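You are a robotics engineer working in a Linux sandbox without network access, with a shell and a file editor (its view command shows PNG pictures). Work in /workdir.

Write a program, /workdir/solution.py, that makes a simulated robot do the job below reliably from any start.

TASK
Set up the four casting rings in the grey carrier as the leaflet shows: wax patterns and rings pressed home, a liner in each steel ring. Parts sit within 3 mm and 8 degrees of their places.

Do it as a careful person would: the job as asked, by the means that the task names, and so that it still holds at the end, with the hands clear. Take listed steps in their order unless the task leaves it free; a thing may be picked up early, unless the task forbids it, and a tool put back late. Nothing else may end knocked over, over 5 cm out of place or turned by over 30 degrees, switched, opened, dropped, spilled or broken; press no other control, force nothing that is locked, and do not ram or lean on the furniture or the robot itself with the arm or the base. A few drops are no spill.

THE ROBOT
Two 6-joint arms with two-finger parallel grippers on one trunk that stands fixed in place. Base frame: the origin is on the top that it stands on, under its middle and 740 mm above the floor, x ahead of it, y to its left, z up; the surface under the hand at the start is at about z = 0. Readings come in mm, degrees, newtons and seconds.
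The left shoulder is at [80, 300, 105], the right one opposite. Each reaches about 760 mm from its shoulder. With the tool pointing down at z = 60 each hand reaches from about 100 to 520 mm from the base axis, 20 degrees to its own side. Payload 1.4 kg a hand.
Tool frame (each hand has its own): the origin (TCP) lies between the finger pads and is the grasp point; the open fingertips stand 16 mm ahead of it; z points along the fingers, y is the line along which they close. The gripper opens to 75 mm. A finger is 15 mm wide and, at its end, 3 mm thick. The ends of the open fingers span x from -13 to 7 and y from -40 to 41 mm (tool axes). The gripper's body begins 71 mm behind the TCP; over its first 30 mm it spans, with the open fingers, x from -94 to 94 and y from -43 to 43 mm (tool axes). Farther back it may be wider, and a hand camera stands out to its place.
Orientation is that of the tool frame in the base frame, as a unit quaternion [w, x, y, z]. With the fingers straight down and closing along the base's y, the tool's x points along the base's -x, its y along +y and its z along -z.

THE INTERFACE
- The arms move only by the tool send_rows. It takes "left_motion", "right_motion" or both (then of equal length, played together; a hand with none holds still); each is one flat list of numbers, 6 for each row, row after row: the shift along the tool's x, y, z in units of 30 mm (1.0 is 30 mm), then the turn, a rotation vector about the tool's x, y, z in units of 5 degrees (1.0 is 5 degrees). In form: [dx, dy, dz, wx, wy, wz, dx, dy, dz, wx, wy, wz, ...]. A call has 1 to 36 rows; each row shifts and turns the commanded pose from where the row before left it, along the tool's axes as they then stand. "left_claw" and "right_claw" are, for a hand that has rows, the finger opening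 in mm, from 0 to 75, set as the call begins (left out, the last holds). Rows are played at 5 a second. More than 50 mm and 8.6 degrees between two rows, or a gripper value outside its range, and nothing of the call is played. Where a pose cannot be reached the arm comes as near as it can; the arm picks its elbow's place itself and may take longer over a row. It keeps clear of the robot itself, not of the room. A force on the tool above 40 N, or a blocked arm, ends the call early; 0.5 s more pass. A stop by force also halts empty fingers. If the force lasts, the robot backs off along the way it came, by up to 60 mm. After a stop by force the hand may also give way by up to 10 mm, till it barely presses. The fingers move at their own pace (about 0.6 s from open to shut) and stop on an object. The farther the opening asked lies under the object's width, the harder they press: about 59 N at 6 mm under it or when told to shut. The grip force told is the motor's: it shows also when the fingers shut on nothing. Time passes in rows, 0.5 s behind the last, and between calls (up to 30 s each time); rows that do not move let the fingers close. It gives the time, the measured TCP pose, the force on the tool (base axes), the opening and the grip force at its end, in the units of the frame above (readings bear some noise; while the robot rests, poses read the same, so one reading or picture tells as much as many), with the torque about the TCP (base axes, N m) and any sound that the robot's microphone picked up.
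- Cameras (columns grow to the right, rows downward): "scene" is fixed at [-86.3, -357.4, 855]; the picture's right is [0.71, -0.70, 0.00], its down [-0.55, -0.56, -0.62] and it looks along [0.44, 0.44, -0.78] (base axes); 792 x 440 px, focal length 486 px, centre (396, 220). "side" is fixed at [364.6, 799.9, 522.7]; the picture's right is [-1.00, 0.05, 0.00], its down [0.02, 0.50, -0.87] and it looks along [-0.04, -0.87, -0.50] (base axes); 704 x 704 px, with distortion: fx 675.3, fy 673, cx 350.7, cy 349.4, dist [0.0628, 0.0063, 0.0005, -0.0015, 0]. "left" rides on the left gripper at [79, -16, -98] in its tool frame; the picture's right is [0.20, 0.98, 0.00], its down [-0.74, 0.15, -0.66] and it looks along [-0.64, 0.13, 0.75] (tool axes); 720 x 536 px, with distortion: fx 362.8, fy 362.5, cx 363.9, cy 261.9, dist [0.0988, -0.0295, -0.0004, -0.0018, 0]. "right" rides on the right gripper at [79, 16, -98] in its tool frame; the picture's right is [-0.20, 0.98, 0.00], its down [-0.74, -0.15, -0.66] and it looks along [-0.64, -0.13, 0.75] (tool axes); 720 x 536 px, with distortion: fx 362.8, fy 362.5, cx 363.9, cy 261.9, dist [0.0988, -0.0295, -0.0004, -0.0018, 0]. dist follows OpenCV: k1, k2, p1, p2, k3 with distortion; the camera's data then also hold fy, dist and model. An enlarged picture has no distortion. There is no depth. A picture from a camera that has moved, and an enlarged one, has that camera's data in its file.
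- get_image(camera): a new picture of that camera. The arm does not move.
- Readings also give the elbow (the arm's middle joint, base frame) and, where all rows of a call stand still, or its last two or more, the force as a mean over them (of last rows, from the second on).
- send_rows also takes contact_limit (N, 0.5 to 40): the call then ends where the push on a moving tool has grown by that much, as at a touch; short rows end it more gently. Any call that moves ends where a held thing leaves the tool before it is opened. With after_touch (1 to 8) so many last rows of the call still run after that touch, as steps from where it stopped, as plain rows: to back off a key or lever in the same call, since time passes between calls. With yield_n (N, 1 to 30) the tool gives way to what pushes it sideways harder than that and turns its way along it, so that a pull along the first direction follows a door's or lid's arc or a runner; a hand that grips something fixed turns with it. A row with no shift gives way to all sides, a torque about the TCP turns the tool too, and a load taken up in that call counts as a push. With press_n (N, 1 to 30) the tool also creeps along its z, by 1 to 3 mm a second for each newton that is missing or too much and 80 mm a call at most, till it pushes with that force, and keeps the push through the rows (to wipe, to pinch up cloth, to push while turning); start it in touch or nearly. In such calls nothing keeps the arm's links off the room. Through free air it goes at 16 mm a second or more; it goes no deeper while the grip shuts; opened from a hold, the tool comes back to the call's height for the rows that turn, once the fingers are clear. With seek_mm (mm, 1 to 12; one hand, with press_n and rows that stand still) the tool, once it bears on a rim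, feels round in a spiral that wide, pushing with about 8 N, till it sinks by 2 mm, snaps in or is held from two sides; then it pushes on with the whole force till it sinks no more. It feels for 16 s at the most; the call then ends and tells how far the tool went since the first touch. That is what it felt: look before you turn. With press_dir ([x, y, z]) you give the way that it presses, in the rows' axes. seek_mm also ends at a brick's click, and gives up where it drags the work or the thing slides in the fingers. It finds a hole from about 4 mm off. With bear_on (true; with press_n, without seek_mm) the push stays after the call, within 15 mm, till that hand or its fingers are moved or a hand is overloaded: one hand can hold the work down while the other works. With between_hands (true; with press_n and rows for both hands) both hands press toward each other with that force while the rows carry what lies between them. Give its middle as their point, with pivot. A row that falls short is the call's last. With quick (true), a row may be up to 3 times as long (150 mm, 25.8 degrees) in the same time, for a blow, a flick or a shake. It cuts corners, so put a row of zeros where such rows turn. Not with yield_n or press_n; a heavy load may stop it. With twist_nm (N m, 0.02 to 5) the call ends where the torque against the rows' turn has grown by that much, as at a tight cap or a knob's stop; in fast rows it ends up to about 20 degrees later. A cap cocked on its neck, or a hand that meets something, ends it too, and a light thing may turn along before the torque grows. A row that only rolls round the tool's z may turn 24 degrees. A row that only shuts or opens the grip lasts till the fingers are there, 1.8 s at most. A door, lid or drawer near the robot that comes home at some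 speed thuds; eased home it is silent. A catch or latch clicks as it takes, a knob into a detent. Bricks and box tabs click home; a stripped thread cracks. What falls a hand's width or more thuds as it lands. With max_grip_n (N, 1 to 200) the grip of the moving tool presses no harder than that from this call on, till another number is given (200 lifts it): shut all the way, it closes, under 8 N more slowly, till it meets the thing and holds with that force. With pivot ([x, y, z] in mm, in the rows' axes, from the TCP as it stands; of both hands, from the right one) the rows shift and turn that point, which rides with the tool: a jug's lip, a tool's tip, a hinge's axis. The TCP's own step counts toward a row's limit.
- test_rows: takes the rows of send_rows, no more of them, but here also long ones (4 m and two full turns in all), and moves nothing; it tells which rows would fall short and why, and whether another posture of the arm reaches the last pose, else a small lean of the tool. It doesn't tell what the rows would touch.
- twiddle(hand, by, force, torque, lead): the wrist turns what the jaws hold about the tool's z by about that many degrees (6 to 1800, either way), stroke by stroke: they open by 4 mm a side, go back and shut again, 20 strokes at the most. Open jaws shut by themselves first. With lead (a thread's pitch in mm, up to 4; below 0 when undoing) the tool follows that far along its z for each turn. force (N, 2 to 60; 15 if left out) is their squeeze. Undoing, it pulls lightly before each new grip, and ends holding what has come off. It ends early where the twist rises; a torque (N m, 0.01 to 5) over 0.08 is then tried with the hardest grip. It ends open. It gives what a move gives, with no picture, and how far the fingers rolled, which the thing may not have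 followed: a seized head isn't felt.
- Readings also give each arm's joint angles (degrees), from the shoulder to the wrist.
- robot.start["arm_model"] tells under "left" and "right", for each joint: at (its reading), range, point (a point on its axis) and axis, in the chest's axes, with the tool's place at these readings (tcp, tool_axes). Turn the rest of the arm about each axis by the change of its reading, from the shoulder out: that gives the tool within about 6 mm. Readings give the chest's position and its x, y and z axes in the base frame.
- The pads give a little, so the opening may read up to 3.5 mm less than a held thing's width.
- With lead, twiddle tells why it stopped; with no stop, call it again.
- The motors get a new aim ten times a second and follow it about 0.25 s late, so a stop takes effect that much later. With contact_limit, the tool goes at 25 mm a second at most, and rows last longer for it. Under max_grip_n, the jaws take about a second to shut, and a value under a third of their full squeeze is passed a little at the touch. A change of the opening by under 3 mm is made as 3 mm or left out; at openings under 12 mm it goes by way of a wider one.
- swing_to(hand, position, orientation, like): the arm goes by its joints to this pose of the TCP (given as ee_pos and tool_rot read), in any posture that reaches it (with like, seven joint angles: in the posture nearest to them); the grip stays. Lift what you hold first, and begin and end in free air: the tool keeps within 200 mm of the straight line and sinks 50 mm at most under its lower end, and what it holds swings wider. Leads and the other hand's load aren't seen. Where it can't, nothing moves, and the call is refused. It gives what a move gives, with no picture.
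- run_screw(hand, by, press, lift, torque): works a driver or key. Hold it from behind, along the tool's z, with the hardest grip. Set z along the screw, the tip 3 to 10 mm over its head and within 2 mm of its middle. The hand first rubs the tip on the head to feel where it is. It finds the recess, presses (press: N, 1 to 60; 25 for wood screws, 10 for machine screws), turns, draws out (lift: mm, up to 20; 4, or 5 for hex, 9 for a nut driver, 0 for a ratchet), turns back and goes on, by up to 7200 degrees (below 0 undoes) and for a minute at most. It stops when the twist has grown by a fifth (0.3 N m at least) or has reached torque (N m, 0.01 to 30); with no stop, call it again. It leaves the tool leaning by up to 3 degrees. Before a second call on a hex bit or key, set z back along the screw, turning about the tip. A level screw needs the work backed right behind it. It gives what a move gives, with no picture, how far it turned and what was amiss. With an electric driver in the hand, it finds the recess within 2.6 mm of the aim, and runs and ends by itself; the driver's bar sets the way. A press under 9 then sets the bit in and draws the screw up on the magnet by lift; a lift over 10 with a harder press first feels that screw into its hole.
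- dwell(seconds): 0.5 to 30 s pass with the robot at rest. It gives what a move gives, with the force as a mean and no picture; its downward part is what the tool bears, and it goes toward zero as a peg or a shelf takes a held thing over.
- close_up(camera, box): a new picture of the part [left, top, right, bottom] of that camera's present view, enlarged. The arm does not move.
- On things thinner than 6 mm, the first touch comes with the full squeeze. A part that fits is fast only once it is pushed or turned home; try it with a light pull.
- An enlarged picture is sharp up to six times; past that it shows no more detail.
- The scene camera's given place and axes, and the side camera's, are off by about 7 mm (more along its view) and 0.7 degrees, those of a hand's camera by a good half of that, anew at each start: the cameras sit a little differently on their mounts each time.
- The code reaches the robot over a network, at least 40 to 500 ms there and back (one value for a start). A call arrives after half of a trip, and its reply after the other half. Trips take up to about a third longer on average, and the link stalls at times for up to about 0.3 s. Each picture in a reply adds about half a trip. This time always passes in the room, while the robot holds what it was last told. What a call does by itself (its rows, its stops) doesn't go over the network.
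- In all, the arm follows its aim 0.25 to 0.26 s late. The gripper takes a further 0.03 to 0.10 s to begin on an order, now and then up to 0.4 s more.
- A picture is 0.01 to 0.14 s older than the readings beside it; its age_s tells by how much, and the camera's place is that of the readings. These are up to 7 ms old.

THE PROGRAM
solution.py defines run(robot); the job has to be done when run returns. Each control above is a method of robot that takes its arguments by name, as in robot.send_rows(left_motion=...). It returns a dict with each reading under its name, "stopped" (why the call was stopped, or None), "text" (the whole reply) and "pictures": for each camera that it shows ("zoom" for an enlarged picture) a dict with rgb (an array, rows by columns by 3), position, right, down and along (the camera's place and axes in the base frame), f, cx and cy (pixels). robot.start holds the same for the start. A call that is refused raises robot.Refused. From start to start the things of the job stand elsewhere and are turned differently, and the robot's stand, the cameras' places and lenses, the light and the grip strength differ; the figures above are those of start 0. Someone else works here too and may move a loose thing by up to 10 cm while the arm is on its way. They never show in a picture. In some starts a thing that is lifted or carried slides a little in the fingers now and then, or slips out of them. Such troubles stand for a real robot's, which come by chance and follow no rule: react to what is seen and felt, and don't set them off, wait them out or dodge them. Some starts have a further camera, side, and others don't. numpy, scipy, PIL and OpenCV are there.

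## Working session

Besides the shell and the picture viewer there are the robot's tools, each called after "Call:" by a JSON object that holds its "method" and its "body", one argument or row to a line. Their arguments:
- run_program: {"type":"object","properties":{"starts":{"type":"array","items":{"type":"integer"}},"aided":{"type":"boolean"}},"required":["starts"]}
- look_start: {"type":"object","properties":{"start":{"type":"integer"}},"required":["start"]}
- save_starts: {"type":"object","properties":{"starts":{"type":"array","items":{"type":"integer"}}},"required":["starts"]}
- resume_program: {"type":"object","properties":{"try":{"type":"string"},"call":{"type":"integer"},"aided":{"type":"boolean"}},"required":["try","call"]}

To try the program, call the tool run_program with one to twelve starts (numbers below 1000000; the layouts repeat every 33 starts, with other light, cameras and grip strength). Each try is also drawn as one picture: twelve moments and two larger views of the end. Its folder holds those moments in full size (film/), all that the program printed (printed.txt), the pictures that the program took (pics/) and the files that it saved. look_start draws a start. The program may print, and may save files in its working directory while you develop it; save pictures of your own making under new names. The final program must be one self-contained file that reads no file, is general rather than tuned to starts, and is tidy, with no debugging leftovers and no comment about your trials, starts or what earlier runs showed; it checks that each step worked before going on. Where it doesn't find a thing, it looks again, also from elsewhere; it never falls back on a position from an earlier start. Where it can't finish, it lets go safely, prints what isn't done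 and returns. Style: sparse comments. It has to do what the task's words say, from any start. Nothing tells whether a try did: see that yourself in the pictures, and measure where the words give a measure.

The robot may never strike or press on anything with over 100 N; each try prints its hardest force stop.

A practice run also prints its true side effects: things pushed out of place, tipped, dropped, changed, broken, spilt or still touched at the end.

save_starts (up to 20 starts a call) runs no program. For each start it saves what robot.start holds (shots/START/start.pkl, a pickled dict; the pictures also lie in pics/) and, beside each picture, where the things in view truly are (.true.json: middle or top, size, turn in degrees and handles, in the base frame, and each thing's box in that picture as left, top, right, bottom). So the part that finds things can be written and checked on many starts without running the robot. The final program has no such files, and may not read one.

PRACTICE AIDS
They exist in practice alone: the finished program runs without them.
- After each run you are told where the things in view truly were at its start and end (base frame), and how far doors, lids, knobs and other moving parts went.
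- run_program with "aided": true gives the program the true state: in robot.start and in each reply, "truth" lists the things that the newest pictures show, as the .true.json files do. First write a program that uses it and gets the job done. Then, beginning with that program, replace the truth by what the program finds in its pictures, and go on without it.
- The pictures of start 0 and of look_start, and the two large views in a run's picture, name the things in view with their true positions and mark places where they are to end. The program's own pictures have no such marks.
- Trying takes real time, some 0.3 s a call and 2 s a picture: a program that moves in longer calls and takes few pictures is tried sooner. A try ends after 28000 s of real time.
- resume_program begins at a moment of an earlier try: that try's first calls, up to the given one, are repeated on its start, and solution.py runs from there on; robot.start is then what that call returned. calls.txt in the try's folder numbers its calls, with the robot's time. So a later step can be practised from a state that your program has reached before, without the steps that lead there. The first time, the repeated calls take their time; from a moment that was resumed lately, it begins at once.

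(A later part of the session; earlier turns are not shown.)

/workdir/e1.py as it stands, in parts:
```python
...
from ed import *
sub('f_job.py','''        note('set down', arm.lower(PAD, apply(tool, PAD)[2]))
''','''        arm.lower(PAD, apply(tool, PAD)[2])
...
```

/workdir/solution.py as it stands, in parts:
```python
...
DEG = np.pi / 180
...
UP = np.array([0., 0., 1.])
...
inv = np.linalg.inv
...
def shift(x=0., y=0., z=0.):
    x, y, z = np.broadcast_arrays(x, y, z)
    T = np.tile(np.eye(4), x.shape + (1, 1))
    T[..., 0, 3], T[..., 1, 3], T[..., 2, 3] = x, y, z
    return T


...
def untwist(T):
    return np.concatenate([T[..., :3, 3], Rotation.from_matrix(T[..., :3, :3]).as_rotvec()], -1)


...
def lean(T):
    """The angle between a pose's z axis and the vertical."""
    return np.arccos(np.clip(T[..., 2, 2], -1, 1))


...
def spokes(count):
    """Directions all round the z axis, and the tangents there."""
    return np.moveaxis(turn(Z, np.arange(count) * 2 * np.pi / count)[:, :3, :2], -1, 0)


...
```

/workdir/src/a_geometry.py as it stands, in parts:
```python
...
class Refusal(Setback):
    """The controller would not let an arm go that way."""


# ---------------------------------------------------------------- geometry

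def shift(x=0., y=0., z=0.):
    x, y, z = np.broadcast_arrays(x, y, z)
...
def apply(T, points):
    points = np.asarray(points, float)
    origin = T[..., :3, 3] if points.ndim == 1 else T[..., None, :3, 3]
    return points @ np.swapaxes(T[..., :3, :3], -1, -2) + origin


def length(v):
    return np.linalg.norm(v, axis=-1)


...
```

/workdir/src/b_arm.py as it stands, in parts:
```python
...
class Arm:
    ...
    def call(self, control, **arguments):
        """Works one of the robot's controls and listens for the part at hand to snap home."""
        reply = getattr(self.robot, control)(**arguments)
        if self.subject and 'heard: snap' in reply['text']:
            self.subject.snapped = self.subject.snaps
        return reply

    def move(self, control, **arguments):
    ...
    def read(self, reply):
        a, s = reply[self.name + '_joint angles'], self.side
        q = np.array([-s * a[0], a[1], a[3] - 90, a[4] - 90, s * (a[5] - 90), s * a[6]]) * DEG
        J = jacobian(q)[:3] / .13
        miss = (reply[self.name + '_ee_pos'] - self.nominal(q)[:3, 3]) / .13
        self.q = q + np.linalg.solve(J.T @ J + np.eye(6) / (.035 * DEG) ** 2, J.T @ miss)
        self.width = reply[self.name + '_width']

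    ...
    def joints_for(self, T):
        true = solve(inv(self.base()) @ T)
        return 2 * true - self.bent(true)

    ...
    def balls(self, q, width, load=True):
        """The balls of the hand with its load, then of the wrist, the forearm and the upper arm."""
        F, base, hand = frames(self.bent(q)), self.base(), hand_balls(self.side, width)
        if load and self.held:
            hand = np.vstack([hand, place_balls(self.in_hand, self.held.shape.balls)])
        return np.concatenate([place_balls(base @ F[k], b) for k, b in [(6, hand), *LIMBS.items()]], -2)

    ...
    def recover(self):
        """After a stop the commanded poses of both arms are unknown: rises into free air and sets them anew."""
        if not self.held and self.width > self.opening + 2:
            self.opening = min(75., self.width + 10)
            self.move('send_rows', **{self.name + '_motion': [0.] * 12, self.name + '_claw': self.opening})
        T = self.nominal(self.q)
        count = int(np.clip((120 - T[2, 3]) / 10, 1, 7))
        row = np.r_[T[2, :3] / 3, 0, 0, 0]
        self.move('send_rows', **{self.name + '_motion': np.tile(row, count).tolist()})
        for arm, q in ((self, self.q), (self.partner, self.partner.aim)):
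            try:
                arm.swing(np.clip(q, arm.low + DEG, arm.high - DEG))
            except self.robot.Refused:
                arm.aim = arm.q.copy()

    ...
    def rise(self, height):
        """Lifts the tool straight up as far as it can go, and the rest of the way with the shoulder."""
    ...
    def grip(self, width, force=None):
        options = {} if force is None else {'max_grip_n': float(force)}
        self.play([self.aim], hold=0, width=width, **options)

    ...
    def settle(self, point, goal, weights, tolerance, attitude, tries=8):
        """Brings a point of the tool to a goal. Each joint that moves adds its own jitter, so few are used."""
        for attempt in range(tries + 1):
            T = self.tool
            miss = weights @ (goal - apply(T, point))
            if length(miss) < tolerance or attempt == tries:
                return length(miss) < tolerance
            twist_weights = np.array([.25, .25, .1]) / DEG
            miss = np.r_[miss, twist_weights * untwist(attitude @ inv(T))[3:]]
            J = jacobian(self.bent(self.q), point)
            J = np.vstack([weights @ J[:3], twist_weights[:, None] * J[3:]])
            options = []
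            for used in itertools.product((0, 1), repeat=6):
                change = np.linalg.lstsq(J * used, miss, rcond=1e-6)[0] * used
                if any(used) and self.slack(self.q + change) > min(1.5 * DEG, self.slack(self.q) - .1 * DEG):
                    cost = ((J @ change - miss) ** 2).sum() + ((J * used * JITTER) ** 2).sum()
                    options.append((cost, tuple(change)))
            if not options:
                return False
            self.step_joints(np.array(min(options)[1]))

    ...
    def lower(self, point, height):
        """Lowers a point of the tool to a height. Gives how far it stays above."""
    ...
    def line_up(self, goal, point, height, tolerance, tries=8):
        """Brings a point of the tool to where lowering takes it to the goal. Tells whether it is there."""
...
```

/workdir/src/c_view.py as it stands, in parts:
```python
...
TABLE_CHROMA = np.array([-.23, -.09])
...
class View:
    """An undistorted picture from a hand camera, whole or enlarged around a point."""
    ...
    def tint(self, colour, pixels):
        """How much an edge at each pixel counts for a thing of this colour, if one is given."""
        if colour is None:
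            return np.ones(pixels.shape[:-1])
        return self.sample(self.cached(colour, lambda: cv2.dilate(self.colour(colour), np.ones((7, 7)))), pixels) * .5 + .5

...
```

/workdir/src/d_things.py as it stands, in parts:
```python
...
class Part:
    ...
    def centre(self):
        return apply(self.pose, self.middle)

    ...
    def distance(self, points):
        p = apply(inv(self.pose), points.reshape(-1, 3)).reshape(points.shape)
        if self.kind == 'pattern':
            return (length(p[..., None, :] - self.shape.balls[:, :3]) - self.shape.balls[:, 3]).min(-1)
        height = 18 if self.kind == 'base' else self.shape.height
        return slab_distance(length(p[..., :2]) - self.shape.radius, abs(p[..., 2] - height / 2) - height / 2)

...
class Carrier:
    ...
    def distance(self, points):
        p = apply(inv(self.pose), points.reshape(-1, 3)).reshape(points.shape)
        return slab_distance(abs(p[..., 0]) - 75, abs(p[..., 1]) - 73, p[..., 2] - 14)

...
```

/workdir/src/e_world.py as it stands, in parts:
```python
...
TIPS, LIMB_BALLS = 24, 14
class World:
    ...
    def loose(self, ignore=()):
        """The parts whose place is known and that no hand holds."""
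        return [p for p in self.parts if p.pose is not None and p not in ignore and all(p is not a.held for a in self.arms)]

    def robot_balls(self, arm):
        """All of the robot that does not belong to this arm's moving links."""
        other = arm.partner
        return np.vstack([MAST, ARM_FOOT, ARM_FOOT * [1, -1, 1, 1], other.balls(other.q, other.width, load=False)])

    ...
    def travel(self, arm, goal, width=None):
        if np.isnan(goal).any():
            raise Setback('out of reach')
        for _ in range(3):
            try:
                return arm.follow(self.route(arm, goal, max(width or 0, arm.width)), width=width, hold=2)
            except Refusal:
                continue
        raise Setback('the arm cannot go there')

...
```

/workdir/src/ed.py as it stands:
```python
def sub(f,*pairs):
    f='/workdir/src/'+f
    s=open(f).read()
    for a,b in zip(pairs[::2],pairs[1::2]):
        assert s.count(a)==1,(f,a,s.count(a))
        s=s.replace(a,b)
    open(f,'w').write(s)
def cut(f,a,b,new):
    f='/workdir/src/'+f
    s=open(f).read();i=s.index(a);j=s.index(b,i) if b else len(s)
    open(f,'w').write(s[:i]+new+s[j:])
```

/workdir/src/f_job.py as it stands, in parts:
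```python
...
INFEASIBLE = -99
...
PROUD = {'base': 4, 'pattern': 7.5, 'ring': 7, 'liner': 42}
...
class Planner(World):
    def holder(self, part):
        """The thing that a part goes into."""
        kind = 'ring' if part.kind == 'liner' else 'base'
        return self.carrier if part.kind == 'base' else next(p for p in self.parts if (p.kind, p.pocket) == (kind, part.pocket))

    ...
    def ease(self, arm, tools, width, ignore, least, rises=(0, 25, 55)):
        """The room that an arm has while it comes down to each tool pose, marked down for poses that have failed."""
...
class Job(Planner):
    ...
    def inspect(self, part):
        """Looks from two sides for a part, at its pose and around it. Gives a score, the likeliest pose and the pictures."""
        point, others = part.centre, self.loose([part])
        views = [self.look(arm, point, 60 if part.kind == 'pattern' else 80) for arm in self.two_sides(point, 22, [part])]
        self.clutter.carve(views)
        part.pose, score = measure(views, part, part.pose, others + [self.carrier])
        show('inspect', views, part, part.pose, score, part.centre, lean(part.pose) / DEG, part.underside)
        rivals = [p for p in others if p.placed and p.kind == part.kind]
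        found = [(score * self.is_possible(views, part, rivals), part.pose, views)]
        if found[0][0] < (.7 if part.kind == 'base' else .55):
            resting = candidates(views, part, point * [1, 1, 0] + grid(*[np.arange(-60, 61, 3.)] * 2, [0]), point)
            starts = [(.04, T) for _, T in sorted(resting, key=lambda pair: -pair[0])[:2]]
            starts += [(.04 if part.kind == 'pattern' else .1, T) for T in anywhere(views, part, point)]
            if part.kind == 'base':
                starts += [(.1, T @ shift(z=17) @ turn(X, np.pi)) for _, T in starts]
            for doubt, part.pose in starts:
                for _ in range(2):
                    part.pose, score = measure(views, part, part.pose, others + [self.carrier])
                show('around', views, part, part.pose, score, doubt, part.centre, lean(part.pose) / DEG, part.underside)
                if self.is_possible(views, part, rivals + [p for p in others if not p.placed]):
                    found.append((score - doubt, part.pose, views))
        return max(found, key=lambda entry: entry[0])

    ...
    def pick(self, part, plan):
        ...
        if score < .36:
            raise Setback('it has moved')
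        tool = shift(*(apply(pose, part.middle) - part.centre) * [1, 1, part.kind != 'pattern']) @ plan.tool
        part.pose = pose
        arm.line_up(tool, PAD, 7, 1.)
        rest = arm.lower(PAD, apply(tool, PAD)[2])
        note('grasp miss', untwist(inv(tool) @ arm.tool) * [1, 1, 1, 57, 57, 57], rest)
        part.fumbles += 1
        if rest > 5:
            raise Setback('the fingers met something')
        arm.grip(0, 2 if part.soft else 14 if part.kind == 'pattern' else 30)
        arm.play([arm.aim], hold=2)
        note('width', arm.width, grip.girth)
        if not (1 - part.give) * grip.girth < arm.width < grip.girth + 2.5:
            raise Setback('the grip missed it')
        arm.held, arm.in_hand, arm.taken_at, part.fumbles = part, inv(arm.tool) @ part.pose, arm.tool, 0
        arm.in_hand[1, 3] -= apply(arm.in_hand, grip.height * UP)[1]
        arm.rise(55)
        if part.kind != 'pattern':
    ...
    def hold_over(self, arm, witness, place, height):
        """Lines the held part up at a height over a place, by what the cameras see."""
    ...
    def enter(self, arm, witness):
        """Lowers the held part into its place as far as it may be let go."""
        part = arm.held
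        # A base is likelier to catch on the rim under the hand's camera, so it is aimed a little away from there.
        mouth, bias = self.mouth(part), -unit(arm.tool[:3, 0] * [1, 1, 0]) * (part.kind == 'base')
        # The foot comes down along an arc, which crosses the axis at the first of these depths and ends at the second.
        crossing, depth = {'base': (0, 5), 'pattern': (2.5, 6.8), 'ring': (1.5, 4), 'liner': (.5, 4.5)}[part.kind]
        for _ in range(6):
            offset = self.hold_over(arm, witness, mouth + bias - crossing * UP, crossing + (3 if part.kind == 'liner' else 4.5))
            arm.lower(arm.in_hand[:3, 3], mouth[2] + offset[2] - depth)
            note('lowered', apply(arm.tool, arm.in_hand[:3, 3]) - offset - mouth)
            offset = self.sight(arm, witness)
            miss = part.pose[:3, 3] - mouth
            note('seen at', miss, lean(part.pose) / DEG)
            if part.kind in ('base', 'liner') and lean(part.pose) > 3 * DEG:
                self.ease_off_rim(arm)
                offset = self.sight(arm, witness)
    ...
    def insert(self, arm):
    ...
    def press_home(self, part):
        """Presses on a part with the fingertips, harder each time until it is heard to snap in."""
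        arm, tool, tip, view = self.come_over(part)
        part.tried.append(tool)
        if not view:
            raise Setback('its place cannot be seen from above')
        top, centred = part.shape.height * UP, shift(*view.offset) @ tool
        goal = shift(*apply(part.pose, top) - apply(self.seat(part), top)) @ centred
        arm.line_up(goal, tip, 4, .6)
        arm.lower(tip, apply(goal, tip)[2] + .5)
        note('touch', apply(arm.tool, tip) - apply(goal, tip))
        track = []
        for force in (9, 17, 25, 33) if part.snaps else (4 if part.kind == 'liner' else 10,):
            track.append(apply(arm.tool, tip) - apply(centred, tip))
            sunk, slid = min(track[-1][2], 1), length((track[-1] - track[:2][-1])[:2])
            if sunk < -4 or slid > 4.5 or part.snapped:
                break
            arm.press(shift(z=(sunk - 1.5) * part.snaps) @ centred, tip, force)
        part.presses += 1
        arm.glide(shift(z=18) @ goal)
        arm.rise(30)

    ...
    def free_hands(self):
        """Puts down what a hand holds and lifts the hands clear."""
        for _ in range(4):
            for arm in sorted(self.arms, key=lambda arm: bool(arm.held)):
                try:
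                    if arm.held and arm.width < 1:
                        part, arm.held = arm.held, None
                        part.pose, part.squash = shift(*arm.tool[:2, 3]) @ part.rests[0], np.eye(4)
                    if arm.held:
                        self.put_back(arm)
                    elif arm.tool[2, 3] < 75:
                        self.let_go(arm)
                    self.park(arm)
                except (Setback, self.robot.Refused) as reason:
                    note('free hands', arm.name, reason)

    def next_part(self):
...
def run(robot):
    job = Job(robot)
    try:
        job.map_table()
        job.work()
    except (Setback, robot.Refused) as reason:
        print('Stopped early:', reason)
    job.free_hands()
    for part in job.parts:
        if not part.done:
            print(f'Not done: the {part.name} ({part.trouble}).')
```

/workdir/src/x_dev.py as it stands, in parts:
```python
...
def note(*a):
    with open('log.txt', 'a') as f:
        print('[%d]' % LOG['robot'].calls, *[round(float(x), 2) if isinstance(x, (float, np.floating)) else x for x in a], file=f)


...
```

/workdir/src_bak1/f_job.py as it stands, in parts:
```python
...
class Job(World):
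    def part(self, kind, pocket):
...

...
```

```bash
cd /workdir; cat > /tmp/e.py <<'E'
import sys; sys.path.insert(0,'/workdir/src')
from ed import *
sub('a_geometry.py',
'''    """The controller would not let an arm go that way."""
''','''    """The controller would not let an arm go that way."""


# A fit to a picture that shows nothing of use ends in a ValueError.
FAILURES = Setback, ValueError
''')
sub('b_arm.py',
'''        reply = getattr(self.robot, control)(**arguments)
''','''        try:
            reply = getattr(self.robot, control)(**arguments)
        except self.robot.Refused as reason:
            raise Refusal(str(reason)) from reason
''',
"            except self.robot.Refused:\n","            except Refusal:\n",
'''            miss = weights @ (goal - apply(T, point))
            if length(miss) < tolerance or attempt == tries:
''','''            miss, held_up = weights @ (goal - apply(T, point)), attempt and length(goal - apply(T, point)) > 15
            if length(miss) < tolerance or attempt == tries or held_up:
''')
sub('f_job.py',
'''        if rest > 5:
''','''        if rest > 5:
            self.in_doubt |= rest > 15
''',
"# A base is likelier to catch on the rim under the hand's camera, so it is aimed a little away from there.",
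"# A base is aimed 1 mm away from the camera's side, to clear the pocket's rim there.",
'''        arm.line_up(goal, tip, 4, .6)
        arm.lower(tip, apply(goal, tip)[2] + .5)
        note('touch', apply(arm.tool, tip) - apply(goal, tip))
''','''        for again in range(3):
            if again:
                arm.rise(8)
            arm.line_up(goal, tip, 4, .6)
            arm.lower(tip, apply(goal, tip)[2] + .5)
            if length((apply(arm.tool, tip) - apply(goal, tip))[:2]) < 3:
                break
        note('touch', apply(arm.tool, tip) - apply(goal, tip))
''',
'''                except (Setback, self.robot.Refused) as reason:
                    note('free hands', arm.name, reason)
''','''                except FAILURES as reason:
                    note('free hands', arm.name, reason)
''',
"            except (Setback, self.robot.Refused) as reason:\n                note('SETBACK'","            except FAILURES as reason:\n                note('SETBACK'",
"    except (Setback, robot.Refused) as reason:\n","    except FAILURES as reason:\n")
E
python3 /tmp/e.py; grep -n "robot\b" src/[a-f]_*.py | cut -c1-170; cat src/c_view.py; sed -n 1,62p src/d_shapes.py
```

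```text
src/a_geometry.py:156:# The robot's shape as balls: (x, z, radius) for a finger, (x, y, z, radius) otherwise.
src/b_arm.py:15:    def __init__(self, robot, name):
src/b_arm.py:16:        self.robot, self.name, self.side = robot, name, 1 if name == 'left' else -1
src/b_arm.py:21:        self.lens = robot.start['pictures'][name]
src/b_arm.py:27:        self.read(robot.start)
src/b_arm.py:31:        """Works one of the robot's controls and listens for the part at hand to snap home."""
src/b_arm.py:33:            reply = getattr(self.robot, control)(**arguments)
src/b_arm.py:34:        except self.robot.Refused as reason:
src/b_arm.py:143:                note('refused', self.robot.last['text'][:200], q[0] / DEG, q[-1] / DEG)
src/b_arm.py:289:        note('   force', np.array(self.robot.last[self.name + '_ft_force']), apply(self.tool, point) - apply(goal, point))
src/c_view.py:69:        """For each pixel, the distance from which on the robot hides things."""
src/e_world.py:11:    def __init__(self, robot):
src/e_world.py:12:        self.robot = robot
src/e_world.py:13:        self.arms = [Arm(robot, name) for name in ('left', 'right')]
src/e_world.py:23:        """All of the robot that does not belong to this arm's moving links."""
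src/f_job.py:718:def run(robot):
src/f_job.py:719:    job = Job(robot)


# ---------------------------------------------------------------- pictures

TABLE_CHROMA = np.array([-.23, -.09])
HUES = {name: k + 1 for k, name in enumerate(('red', 'yellow', 'green', 'blue', 'table', 'grey'))}


class View:
    """An undistorted picture from a hand camera, whole or enlarged around a point."""

    def __init__(self, arm, others, point=None, half=None):
        self.arm, self.q, self.strain, self.width = arm, arm.q.copy(), arm.aim - arm.q, arm.width
        self.others = others
        self.update()
        picture = arm.call('close_up', camera=arm.name, box=self.box(point, half))['pictures']['zoom']
        self.rgb, self.f, self.centre = picture['rgb'], picture['f'], np.array([picture['cx'], picture['cy']])
        self.cache = {}

    def box(self, point, half):
        lens = self.arm.lens
        size = np.array(lens['rgb'].shape[1::-1])
        if point is None:
            return [0, 0, *size.tolist()]
        p = apply(inv(self.pose), point)
        ray = p[:2] / p[2]
        r2 = min(ray @ ray, 1.5)
        middle = ray * (1 + lens['dist'][0] * r2 + lens['dist'][1] * r2 ** 2) * lens['f'] + [lens['cx'], lens['cy']]
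        extent = size * np.clip(2 * half * lens['f'] / p[2] / size[1], 1 / 6, 1)
        corner = np.clip(middle - extent / 2, 0, size - extent)
        return [int(v) for v in (*corner, *(corner + extent))]

    def update(self):
        self.pose = self.arm.tool_at(self.q, self.strain) @ self.arm.lens_pose()

    def shifted(self, by):
        view = copy.copy(self)
        view.pose = shift(*by) @ self.pose
        return view

    @property
    def eye(self):
        return self.pose[:3, 3]

    def project(self, points):
        p = (points - self.eye) @ self.pose[:3, :3]
        return p[..., :2] / np.maximum(p[..., 2:], 1e-3) * self.f + self.centre

    def rays(self, pixels):
        xy = (np.asarray(pixels, float) - self.centre) / self.f
        return np.concatenate([xy, np.ones_like(xy[..., :1])], -1) @ self.pose[:3, :3].T

    def on_plane(self, pixels, z):
        rays = self.rays(pixels)
        return self.eye + rays * (z - self.eye[2]) / np.minimum(rays[..., 2:], -1e-3)

    def sample(self, image, pixels):
        size = np.array(self.rgb.shape[1::-1])
        x, y = np.moveaxis(np.clip((pixels + .5) * image.shape[1] / size[0], 0,
                                   np.array(image.shape[1::-1]) - 1).astype(int), -1, 0)
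        return image[y, x]

    def cached(self, key, make):
        if key not in self.cache:
            self.cache[key] = make()
        return self.cache[key]

    def robot_depth(self):
        """For each pixel, the distance from which on the robot hides things."""
        def make():
            height, width = self.rgb.shape[:2]
            rays = unit(self.rays(grid(np.arange(1.5, height, 4), np.arange(1.5, width, 4))[:, ::-1]))
            hand = np.vstack([finger_balls(np.vstack([FINGER_FILLING, FINGER[12:]]), self.width), BODY])
            hand = place_balls(self.pose @ inv(self.arm.lens_pose()), hand)
            image = hits(self.eye, rays, np.vstack([hand, self.others]) * [1, 1, 1, 1.12] + [0, 0, 0, .8])
            image = image.reshape(-1, len(np.arange(1.5, width, 4)))
            image[[0, -1]] = image[:, [0, -1]] = 0
            return image
        return self.cached('depth', make)

    def shows(self, points):
        return self.sample(self.robot_depth(), self.project(points)) > length(points - self.eye)

    def chroma(self):
        """Log ratios of red and blue to green."""
        level = np.log(cv2.GaussianBlur(self.rgb.astype(np.float32), (0, 0), .8) + 3)
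        return level[..., ::2] - level[..., 1:2]

    def hues(self):
        def make():
            u, v = np.moveaxis(self.chroma() - self.arm.cast, -1, 0)
            tests = [(u > .42) & (v > -.4), (v < -.42) & (u > -.15) & (u < .45), (u < -.42) & (v < -.19), (u < -.17) & (v > .2),
                     np.hypot(u - TABLE_CHROMA[0], v - TABLE_CHROMA[1]) < .085, np.hypot(u, v) < .3]
            return np.uint8(np.select(tests, list(HUES.values())) * (self.rgb.max(-1) > 22))
        return self.cached('hues', make)

    def colour(self, name):
        return np.uint8(self.hues() == HUES[name])

    def has_colour(self, name, points):
        return self.sample(self.hues(), self.project(points)) == HUES[name]

    def tint(self, colour, pixels):
        """How much an edge at each pixel counts for a thing of this colour, if one is given."""
        if colour is None:
            return np.ones(pixels.shape[:-1])
        return self.sample(self.cached(colour, lambda: cv2.dilate(self.colour(colour), np.ones((7, 7)))), pixels) * .5 + .5

    def edges(self, blur):
        """Edge direction (as a doubled angle) and saturated strength, at a scale in pixels."""
        scale = max(1, 2 ** int(round(np.log2(blur / 1.3))))

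        def make():
            small = cv2.resize(self.rgb, None, fx=1 / scale, fy=1 / scale, interpolation=cv2.INTER_AREA)
            level = np.log(cv2.GaussianBlur(small.astype(np.float32), (0, 0), 1.1) + 20)
            gy, gx = np.gradient(level, axis=(0, 1))
            xx, xy, yy = (gx * gx).sum(-1), (gx * gy).sum(-1), (gy * gy).sum(-1)
            return np.float16(np.stack([xx - yy, 2 * xy], -1) / (xx + yy + .035 ** 2)[..., None])
        return self.cached(scale, make)

    def normals(self, points, tangents):
        pixels = self.project(points)
        return pixels, unit(self.project(points + .1 * tangents) - pixels)[..., ::-1] * [1, -1]

    def agreement(self, points, tangents, slack, colour=None):
        """From -1 to 1, whether an edge runs along each tangent within about slack mm."""
        pixels, n = self.normals(points, tangents)
        field = self.sample(self.edges(slack * self.f / length(points.reshape(-1, 3).mean(0) - self.eye)), pixels)
        along = field[..., 0] * (n[..., 0] ** 2 - n[..., 1] ** 2) + field[..., 1] * 2 * n[..., 0] * n[..., 1]
        return along * self.shows(points) * self.tint(colour, pixels)

    def nearest_edges(self, pixels, normals, window):
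        """Along each normal, the offset to the best edge within a window, and whether there is one."""
        blur = np.clip(window / 4, .6, 3)
        t = np.arange(-np.ceil(window + 2 * blur), np.ceil(window + 2 * blur) + .1, .5)
        image = self.rgb.astype(np.float32)
        along = normals[:, ::-1] * [1, -1]
        profile = 0
        for aside in (-1.5, 0, 1.5):
            at = (pixels[:, None] + aside * along[:, None] + t[:, None] * normals[:, None]).astype(np.float32)
            profile = profile + cv2.remap(image, at, None, cv2.INTER_LINEAR, borderMode=cv2.BORDER_REPLICATE) / 3
        slope = length(ndimage.gaussian_filter1d(profile, 2 * blur, axis=1, order=1)) * 2
        slope /= profile.mean((1, 2))[:, None] + 30
        a, b, c = slope[:, :-2], slope[:, 1:-1], slope[:, 2:]
        worth = np.sqrt(b) * (b > a) * (b >= c) * (b > .018) * np.maximum(1 - (t[1:-1] / window) ** 2, 0)
        rows, k = np.arange(len(pixels)), worth.argmax(1)
        a, b, c = a[rows, k], b[rows, k], c[rows, k]
        return t[k + 1] + .25 * (a - c) / np.minimum(a - 2 * b + c, -1e-9), worth[rows, k] > 0


def look_poses(arm, point, distances, count, tilts=(-45, 30)):
    """Random joint angles from which the camera sees a point above its fingers."""
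    T = tool_pose(np.zeros(3), rng.uniform(-np.pi, np.pi, count), rng.uniform(*tilts, count) * DEG,
                  rng.uniform(-20, 20, count) * DEG)
    camera = T @ arm.lens_pose()
    ray = unit(np.c_[rng.uniform(-.5, .5, count), rng.uniform(-.45, -.25, count), np.ones(count)])
    ray = (camera[:, :3, :3] @ ray[..., None])[..., 0]
    T[:, :3, 3] = point - ray * rng.uniform(*distances, (count, 1)) - camera[:, :3, 3]
    q = arm.joints_for(T)
    return q[arm.slack(q) > 4 * DEG]


def hits(eye, rays, balls):
    """How far each ray goes before it passes through a ball."""
    along = np.float32(rays) @ np.float32(balls[:, :3] - eye).T
    least = np.sqrt(np.maximum(length(balls[:, :3] - eye) ** 2 - balls[:, 3] ** 2, 400), dtype=np.float32)
    return np.where(along > least, along, np.float32(1e6)).min(-1)


def blocked(eye, points, balls):
    return hits(eye, unit(points - eye), balls) < length(points - eye)


# ---------------------------------------------------------------- shapes and how they are fitted to pictures

class Shape:
    """Edges and solids of a thing in its own frame, whose z axis points up once it is in place."""

    def __init__(self, circles=(), walls=(), lumps=(), lines=(), solids=(), colour=None):
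        """A lump is a superellipsoid: its pose, half sizes and exponent."""
        self.circles, self.walls, self.lumps, self.lines, self.colour = circles, walls, lumps, lines, colour
        self.solids = np.array(solids, float).reshape(-1, 4)
        if len(solids):
            self.radius, self.height = self.solids[:, 1].max(), self.solids[:, 3].max()
            r = min(self.radius, self.height / 2)
            self.balls = np.array([(0, 0, z, self.radius + .25 * r) for z in (r, self.height - r)])

    def contains(self, points, grow):
        r, z = length(points[..., :2])[..., None], points[..., 2:]
        inner, outer, bottom, top = self.solids.T
        inside = ((r > inner - grow) & (r < outer + grow) & (z > bottom - grow) & (z < top + grow)).any(-1)
        for T, half, power in self.lumps:
            inside |= (abs((points - T[:3, 3]) @ T[:3, :3] / (half + grow)) ** power).sum(-1) < 1
        return inside

    def outline(self, eye, spacing):
        """Points and tangents of the edges that can be seen from an eye."""
        points, tangents, lines = [], [], list(self.lines)
        for *centre, r in self.circles:
            out, along = spokes(max(16, int(2 * np.pi * r / spacing)))
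            points.append(centre + r * out)
            tangents.append(along)
        for T, half, power in self.lumps:
            sight = unit(eye - T[:3, 3])
            across = unit(np.cross(sight, UP))
            out, along = spokes(24) @ np.array([across, np.cross(sight, across), sight])
            p = out @ T[:3, :3] * half
            p = np.sign(p) * abs(p) ** (1 / (power - 1))
            points.append(apply(T, half * p / np.linalg.norm(p, power, -1, True)))
            tangents.append(along)
        for r0, z0, r1, z1 in self.walls:
            cosine = (r0 + (r1 - r0) * (eye[2] - z0) / (z1 - z0)) / length(eye[:2])
            for s in (-1, 1) * int(abs(cosine) < 1):
                angle = np.arctan2(eye[1], eye[0]) + s * np.arccos(cosine)
                out = np.array([np.cos(angle), np.sin(angle), 0])
                lines.append((r0 * out + z0 * UP, r1 * out + z1 * UP))
        for a, b in lines:
            span = np.subtract(b, a)
            count = max(8, int(length(span) / spacing))
            points.append(a + span * (np.arange(count)[:, None] + .5) / count)
            tangents.append(np.tile(unit(span), (count, 1)))
        points, tangents = np.vstack(points), np.vstack(tangents)
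        rays = points[:, None] + unit(eye - points)[:, None] * np.arange(.5, 70, .5)[:, None]
        seen = ~self.contains(rays, -.1).any(-1)
        return points[seen], tangents[seen]


def visible_outline(view, shape, T, spacing, screens=()):
    points, tangents = shape.outline(apply(inv(T), view.eye), spacing)
    world = apply(T, points)
    seen = view.shows(world) & (world[:, 2] > -4)
    for thing in screens:
        seen[seen] = ~thing.hides(view.eye, world[seen])
```

```bash
cd /workdir; sed -i 's/# A fit to a picture that shows nothing of use ends in a ValueError./# A degenerate fit raises a ValueError./' src/a_geometry.py; cat > tidy.py <<'E'
import glob,re,ast
s=''.join(open(f).read() for f in sorted(glob.glob('/workdir/src/[a-f]_*.py')))
s=re.sub(r"except (\w+) as reason:\n( +)note\([^\n]*\n(?!\2)",r"except \1:\n\2continue\n",s)
s=re.sub(r"(?m)^ *(note|show|checkpoint)\(.*\n","",s)
assert s.count("        self.robot = robot\n")==1
s=s.replace("        self.robot = robot\n","")
tree=ast.parse(s)
open('/workdir/final.py','w').write(s)
# unused names
import collections
loads=collections.Counter(n.id for n in ast.walk(tree) if isinstance(n,ast.Name) and isinstance(n.ctx,ast.Load))
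attrs=collections.Counter(n.attr for n in ast.walk(tree) if isinstance(n,ast.Attribute) and isinstance(n.ctx,ast.Load))
for n in ast.walk(tree):
    if isinstance(n,(ast.FunctionDef,ast.ClassDef)) and not loads[n.name] and not attrs[n.name] and not n.name.startswith('__'): print('unused def',n.name)
    if isinstance(n,ast.Attribute) and isinstance(n.ctx,ast.Store) and not attrs[n.attr]: print('unused attr',n.attr,n.lineno)
    if isinstance(n,ast.FunctionDef):
        L={m.id for m in ast.walk(n) if isinstance(m,ast.Name) and isinstance(m.ctx,ast.Load)}
        for m in ast.walk(n):
            if isinstance(m,ast.Name) and isinstance(m.ctx,ast.Store) and m.id not in L and m.id!='_': print('unused local',n.name,m.id,m.lineno)
        for a in n.args.args:
            if a.arg not in L and a.arg!='self': print('unused arg',n.name,a.arg)
for n in tree.body:
    if isinstance(n,ast.Assign):
        for m in ast.walk(n):
            if isinstance(m,ast.Name) and isinstance(m.ctx,ast.Store) and not loads[m.id]: print('unused const',m.id)
import builtins
defined={n.id for n in ast.walk(tree) if isinstance(n,ast.Name) and isinstance(n.ctx,ast.Store)}|{n.name for n in ast.walk(tree) if isinstance(n,(ast.FunctionDef,ast.ClassDef,ast.ExceptHandler))}|{n.arg for n in ast.walk(tree) if isinstance(n,ast.arg)}|{(a.asname or a.name) for n in ast.walk(tree) if isinstance(n,(ast.Import,ast.ImportFrom)) for a in n.names}|set(dir(builtins))
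print('undefined',set(loads)-defined)
print(len(s.split('\n')),'lines; longest',max(map(len,s.split('\n'))),'; over 125:',[i+1 for i,l in enumerate(s.split('\n')) if len(l)>125])
E
python3 tidy.py; grep -nE "note\(|show\(|checkpoint|\.last|open\(|pickle|print" final.py; grep -n "#" final.py | grep -v "# -----"; grep -n -B3 -A2 "except" final.py | grep -A2 -B3 -E "except (Setback|FAILURES)" | head -120
```

```text
unused def run
unused arg hides eye
undefined set()
2224 lines; longest 134 ; over 125: [434, 563, 762, 878, 883, 932, 1048, 1593, 1635, 1638, 1666, 1859, 1961, 2029, 2048, 2193, 2195]
1144:def footprint_scores(views, poses, inside, outside):
1145:    """For each pose of a footprint, how well the table is covered inside it and bare outside."""
1162:    scores = footprint_scores(views, poses, inside, outside)
1176:    scores = footprint_scores(views, poses, inside, outside)
2219:        print('Stopped early:', reason)
2223:            print(f'Not done: the {part.name} ({part.trouble}).')
27:# A degenerate fit raises a ValueError.
156:# The robot's shape as balls: (x, z, radius) for a finger, (x, y, z, radius) otherwise.
192:# What is calibrated: the arm's mount, the camera's mount, joint offsets, joint flex and backlash.
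1526:# The height in a part's own frame at which it is gripped.
1528:# Heights over the table: a part's foot once home, the mouth that it enters, its foot on arrival and when let go.
1533:# How far over its seat a part's foot may stand for a push from above to take it home.
1536:# To move it aside, a lying pattern may also be taken by its ball, and a lying tube by its rim.
1558:        # Fingertips that reach lower than this would jam between a base and its pocket.
1956:        # A base is aimed 1 mm away from the camera's side, to clear the pocket's rim there.
1958:        # The foot comes down along an arc, which crosses the axis at the first of these depths and ends at the second.
1365-            try:
1366-                self.travel(arm, q, 0)
1367-                views.append(self.look(arm))
1368:            except Setback:
1369-                continue
1370-        self.views += views
--
1772-        for part.pose in self.leads(part):
1773-            try:
1774-                score, pose, views = max((score, pose, views), self.inspect(part), key=lambda entry: entry[0])
1775:            except Setback:
1776-                continue
1777-            if score > min(.45 + .04 * part.tries, .62):
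--
1911-            if worth.max() > INFEASIBLE:
1912-                self.travel(other, q[worth.argmax()], 0)
1913-                return other
1914:        except Setback:
1915-            pass
1916-        return None
--
2186-                    elif arm.tool[2, 3] < 75:
2187-                        self.let_go(arm)
2188-                    self.park(arm)
2189:                except FAILURES:
2190-                    continue
2191-
--
2203-        for part in iter(self.next_part, None):
2204-            try:
2205-                self.install(part)
2206:            except FAILURES as reason:
2207-                part.trouble, part.tries = str(reason), part.tries + 1
2208-                self.free_hands()
--
2215-    try:
2216-        job.map_table()
2217-        job.work()
2218:    except FAILURES as reason:
2219-        print('Stopped early:', reason)
2220-    job.free_hands()
```

```bash
cd /workdir; awk 'length>124 {print FILENAME": "FNR": "$0}' src/[a-f]_*.py | grep -vE "^[^ ]+ [0-9]+: +(note|show)\("
```

```text
src/b_arm.py: 252:         """The joint change that lowers a point of the tool by 1 mm. The shoulder alone is steadiest, if its lever is long."""
src/c_view.py: 92:             tests = [(u > .42) & (v > -.4), (v < -.42) & (u > -.15) & (u < .45), (u < -.42) & (v < -.19), (u < -.17) & (v > .2),
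src/d_shapes.py: 120:     return max(fits, key=lambda pair: pair[1] - .004 * ((untwist(inv(pivot) @ pair[0] @ inv(T) @ pivot) / spread) ** 2).sum())
src/d_things.py: 18:     crowns = [(turn(Z, k * 2 * np.pi / count) @ shift(spread, 0, 32.7), np.array([(4.5, 5, 3.1), (3.3, 4.3, 3.1)][k % 2]), 3.3)
src/d_things.py: 23:     shape.balls = np.array([(0, 0, z, 2) for z in (2, 6, 10, 14)] + [(0, 0, 21, 4)] + [(*crown, 4.5) for crown in shape.crowns])
src/d_things.py: 72:             return 2 * np.concatenate([[.75], *(view.tint(colour, pixels) for view, pixels in zip(views, outlines))]).mean() - 1
src/d_things.py: 188:     """The likeliest resting poses of a part over some places on the table, each with a score that falls far from a middle."""
src/e_world.py: 30:         return View(arm, np.vstack([self.robot_balls(arm), fingers, arm.balls(arm.q, arm.width)[-LIMB_BALLS:]]), point, half)
src/e_world.py: 246:         """Maps the clutter and searches the pictures for parts, the plainest first, wherever nothing else is known to be."""
src/e_world.py: 285:         hidden = np.any([thing.distance(rays) < 2 for thing in self.leaflets + self.loose(subject) + [self.clutter]], (0, 1))
src/f_job.py: 75:         return self.carrier if part.kind == 'base' else next(p for p in self.parts if (p.kind, p.pocket) == (kind, part.pocket))
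src/f_job.py: 117:         ease = np.array([self.ease(arm, tools, pressing_width(part), self.pocket_mates(part), 0, (-5, 30)) for arm in self.arms])
src/f_job.py: 120:         worth = ease - abs(tilts) / 3 - [length(np.nan_to_num(arm.joints_for(tools)) * [1, 0, 0, 0, 0, 2]) for arm in self.arms]
src/f_job.py: 132:         ease[ok] = np.where(self.ease(arm, tools[ok], grip.girth, [part], least - 1, [0]) > INFEASIBLE, ease[ok], INFEASIBLE)
src/f_job.py: 148:             plans += [Plan(ease[k] - costs[k] + 5, arm, tools[k], holds[k], grip, None) for k in np.flatnonzero(ease > INFEASIBLE)]
src/f_job.py: 211:         """Yields poses near which a loose part may be: as known, as a new look over the table gives, then in the pockets."""
src/f_job.py: 232:         """Looks from two sides for a part, at its pose and around it. Gives a score, the likeliest pose and the pictures."""
src/f_job.py: 349:                 seen, score = search([view], shape, shift(*before) @ pose, shift(*before + mouth), spread, screens, 1 + .5 * doubt)
src/f_job.py: 455:             offset = self.hold_over(arm, witness, mouth + bias - crossing * UP, crossing + (3 if part.kind == 'liner' else 4.5))
src/f_job.py: 529:         wall = apply(seat, ((liner.shape.radius - 1.5) * spokes(24)[0] + np.arange(20, 47, 3)[:, None, None] * UP).reshape(-1, 3))
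src/f_job.py: 549:         return length(miss[:2]) < 3 and miss[2] < PROUD[part.kind] and lean(part.pose) < (15 if part.kind == 'pattern' else 9) * DEG
src/f_job.py: 696:         """The next part by the leaflet. One that keeps failing waits for the others of its step, unless it is in their way."""
src/f_job.py: 698:             in_the_way = part.tries and part.pose is not None and not part.placed and self.carrier.distance(part.centre[None])[0] < 20
```

```bash
cd /workdir; cp final.py /tmp/before.py; cat > /tmp/e.py <<'E'
import sys; sys.path.insert(0,'/workdir/src')
from ed import *
sub('b_arm.py','"""The joint change that lowers a point of the tool by 1 mm. The shoulder alone is steadiest, if its lever is long."""',
 '"""The joint change that lowers a point of the tool by 1 mm: the shoulder alone, if its lever is long enough."""')
sub('c_view.py',"(u < -.42) & (v < -.19), (u < -.17) & (v > .2),\n                     np.hypot(u - TABLE_CHROMA[0], v - TABLE_CHROMA[1]) < .085, np.hypot(u, v) < .3]",
 "(u < -.42) & (v < -.19),\n                     (u < -.17) & (v > .2), np.hypot(u - TABLE_CHROMA[0], v - TABLE_CHROMA[1]) < .085,\n                     np.hypot(u, v) < .3]")
sub('d_shapes.py',"pair[1] - .004 * ((untwist(inv(pivot) @ pair[0]","pair[1]\n               - .004 * ((untwist(inv(pivot) @ pair[0]")
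sub('d_things.py',"shift(spread, 0, 32.7), np.array([(4.5, 5, 3.1), (3.3, 4.3, 3.1)][k % 2]), 3.3)\n              for k in range(count)]",
 "shift(spread, 0, 32.7),\n               np.array([(4.5, 5, 3.1), (3.3, 4.3, 3.1)][k % 2]), 3.3) for k in range(count)]",
 "+ [(0, 0, 21, 4)] + [(*crown","+ [(0, 0, 21, 4)]\n                           + [(*crown",
 "            return 2 * np.concatenate([[.75], *(view.tint(colour, pixels) for view, pixels in zip(views, outlines))]).mean() - 1",
 "            tints = [view.tint(colour, pixels) for view, pixels in zip(views, outlines)]\n            return 2 * np.concatenate([[.75], *tints]).mean() - 1",
 "The likeliest resting poses of a part over some places on the table, each with a score that falls far from a middle.",
 "The likeliest resting poses of a part over some places, each with a score that falls far from a middle.")
sub('e_world.py',"        return View(arm, np.vstack([self.robot_balls(arm), fingers, arm.balls(arm.q, arm.width)[-LIMB_BALLS:]]), point, half)",
 "        limbs = arm.balls(arm.q, arm.width)[-LIMB_BALLS:]\n        return View(arm, np.vstack([self.robot_balls(arm), fingers, limbs]), point, half)",
 "Maps the clutter and searches the pictures for parts, the plainest first, wherever nothing else is known to be.",
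 "Maps the clutter and searches the pictures for parts, the plainest first, where nothing else is known.",
 "        hidden = np.any([thing.distance(rays) < 2 for thing in self.leaflets + self.loose(subject) + [self.clutter]], (0, 1))",
 "        things = self.leaflets + self.loose(subject) + [self.clutter]\n        hidden = np.any([thing.distance(rays) < 2 for thing in things], (0, 1))")
sub('f_job.py',
"""        kind = 'ring' if part.kind == 'liner' else 'base'
        return self.carrier if part.kind == 'base' else next(p for p in self.parts if (p.kind, p.pocket) == (kind, part.pocket))""",
"""        if part.kind == 'base':
            return self.carrier
        kind = 'ring' if part.kind == 'liner' else 'base'
        return next(p for p in self.parts if (p.kind, p.pocket) == (kind, part.pocket))""",
"0, (-5, 30)) for arm in self.arms])","0, (-5, 30))\n                         for arm in self.arms])",
"        worth = ease - abs(tilts) / 3 - [length(np.nan_to_num(arm.joints_for(tools)) * [1, 0, 0, 0, 0, 2]) for arm in self.arms]",
"        turned = [length(np.nan_to_num(arm.joints_for(tools)) * [1, 0, 0, 0, 0, 2]) for arm in self.arms]\n        worth = ease - abs(tilts) / 3 - turned",
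"        ease[ok] = np.where(self.ease(arm, tools[ok], grip.girth, [part], least - 1, [0]) > INFEASIBLE, ease[ok], INFEASIBLE)",
"        shuts = self.ease(arm, tools[ok], grip.girth, [part], least - 1, [0]) > INFEASIBLE\n        ease[ok] = np.where(shuts, ease[ok], INFEASIBLE)",
"holds[k], grip, None) for k in np.flatnonzero(ease > INFEASIBLE)]","holds[k], grip, None)\n                      for k in np.flatnonzero(ease > INFEASIBLE)]",
"Yields poses near which a loose part may be: as known, as a new look over the table gives, then in the pockets.",
"Yields poses near which a loose part may be: as known, by a new look over the table, then in the pockets.",
"Looks from two sides for a part, at its pose and around it. Gives a score, the likeliest pose and the pictures.",
"Looks from two sides for a part, at its pose and around it. Gives a score, the best pose and the pictures.",
"shift(*before + mouth), spread, screens, 1 + .5 * doubt)","shift(*before + mouth), spread, screens,\n                                     1 + .5 * doubt)",
"            offset = self.hold_over(arm, witness, mouth + bias - crossing * UP, crossing + (3 if part.kind == 'liner' else 4.5))",
"            offset = self.hold_over(arm, witness, mouth + bias - crossing * UP, crossing + clearance)",
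"'liner': (.5, 4.5)}[part.kind]\n","'liner': (.5, 4.5)}[part.kind]\n        clearance = 3 if part.kind == 'liner' else 4.5\n",
"        wall = apply(seat, ((liner.shape.radius - 1.5) * spokes(24)[0] + np.arange(20, 47, 3)[:, None, None] * UP).reshape(-1, 3))",
"        wall = (liner.shape.radius - 1.5) * spokes(24)[0] + np.arange(20, 47, 3)[:, None, None] * UP\n        wall = apply(seat, wall.reshape(-1, 3))",
"        return length(miss[:2]) < 3 and miss[2] < PROUD[part.kind] and lean(part.pose) < (15 if part.kind == 'pattern' else 9) * DEG",
"        straight = lean(part.pose) < (15 if part.kind == 'pattern' else 9) * DEG\n        return length(miss[:2]) < 3 and miss[2] < PROUD[part.kind] and straight",
"The next part by the leaflet. One that keeps failing waits for the others of its step, unless it is in their way.",
"The next part by the leaflet. One that keeps failing waits for the rest of its step, unless it is in the way.",
"part.pose is not None and not part.placed and self.carrier.distance(part.centre[None])[0] < 20","part.pose is not None and not part.placed \\\n                and self.carrier.distance(part.centre[None])[0] < 20")
E
python3 /tmp/e.py && python3 tidy.py; cp final.py solution.py; cp -r src src_bak11; sed -n 2195,2240p solution.py
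```

```text
unused def run
unused arg hides eye
undefined set()
2241 lines; longest 124 ; over 125: []
            for arm in sorted(self.arms, key=lambda arm: bool(arm.held)):
                try:
                    if arm.held and arm.width < 1:
                        part, arm.held = arm.held, None
                        part.pose, part.squash = shift(*arm.tool[:2, 3]) @ part.rests[0], np.eye(4)
                    if arm.held:
                        self.put_back(arm)
                    elif arm.tool[2, 3] < 75:
                        self.let_go(arm)
                    self.park(arm)
                except FAILURES:
                    continue

    def next_part(self):
        """The next part by the leaflet. One that keeps failing waits for the rest of its step, unless it is in the way."""
        def rank(part):
            in_the_way = part.tries and part.pose is not None and not part.placed \
                and self.carrier.distance(part.centre[None])[0] < 20
            return list(SEAT).index(part.kind), -1 if in_the_way else part.tries // 2

        due = [part for k, part in enumerate(self.parts) if not part.done and part.tries < 9
               and all(p.done for p in self.parts[:k] if p.pocket == part.pocket)]
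        return min(due, key=rank, default=None)

    def work(self):
        for part in iter(self.next_part, None):
            try:
                self.install(part)
            except FAILURES as reason:
                part.trouble, part.tries = str(reason), part.tries + 1
                self.free_hands()
            if any(arm.held for arm in self.arms):
                raise Setback('a part cannot be put down')


def run(robot):
    job = Job(robot)
    try:
        job.map_table()
        job.work()
    except FAILURES as reason:
        print('Stopped early:', reason)
    job.free_hands()
    for part in job.parts:
        if not part.done:
            print(f'Not done: the {part.name} ({part.trouble}).')
```

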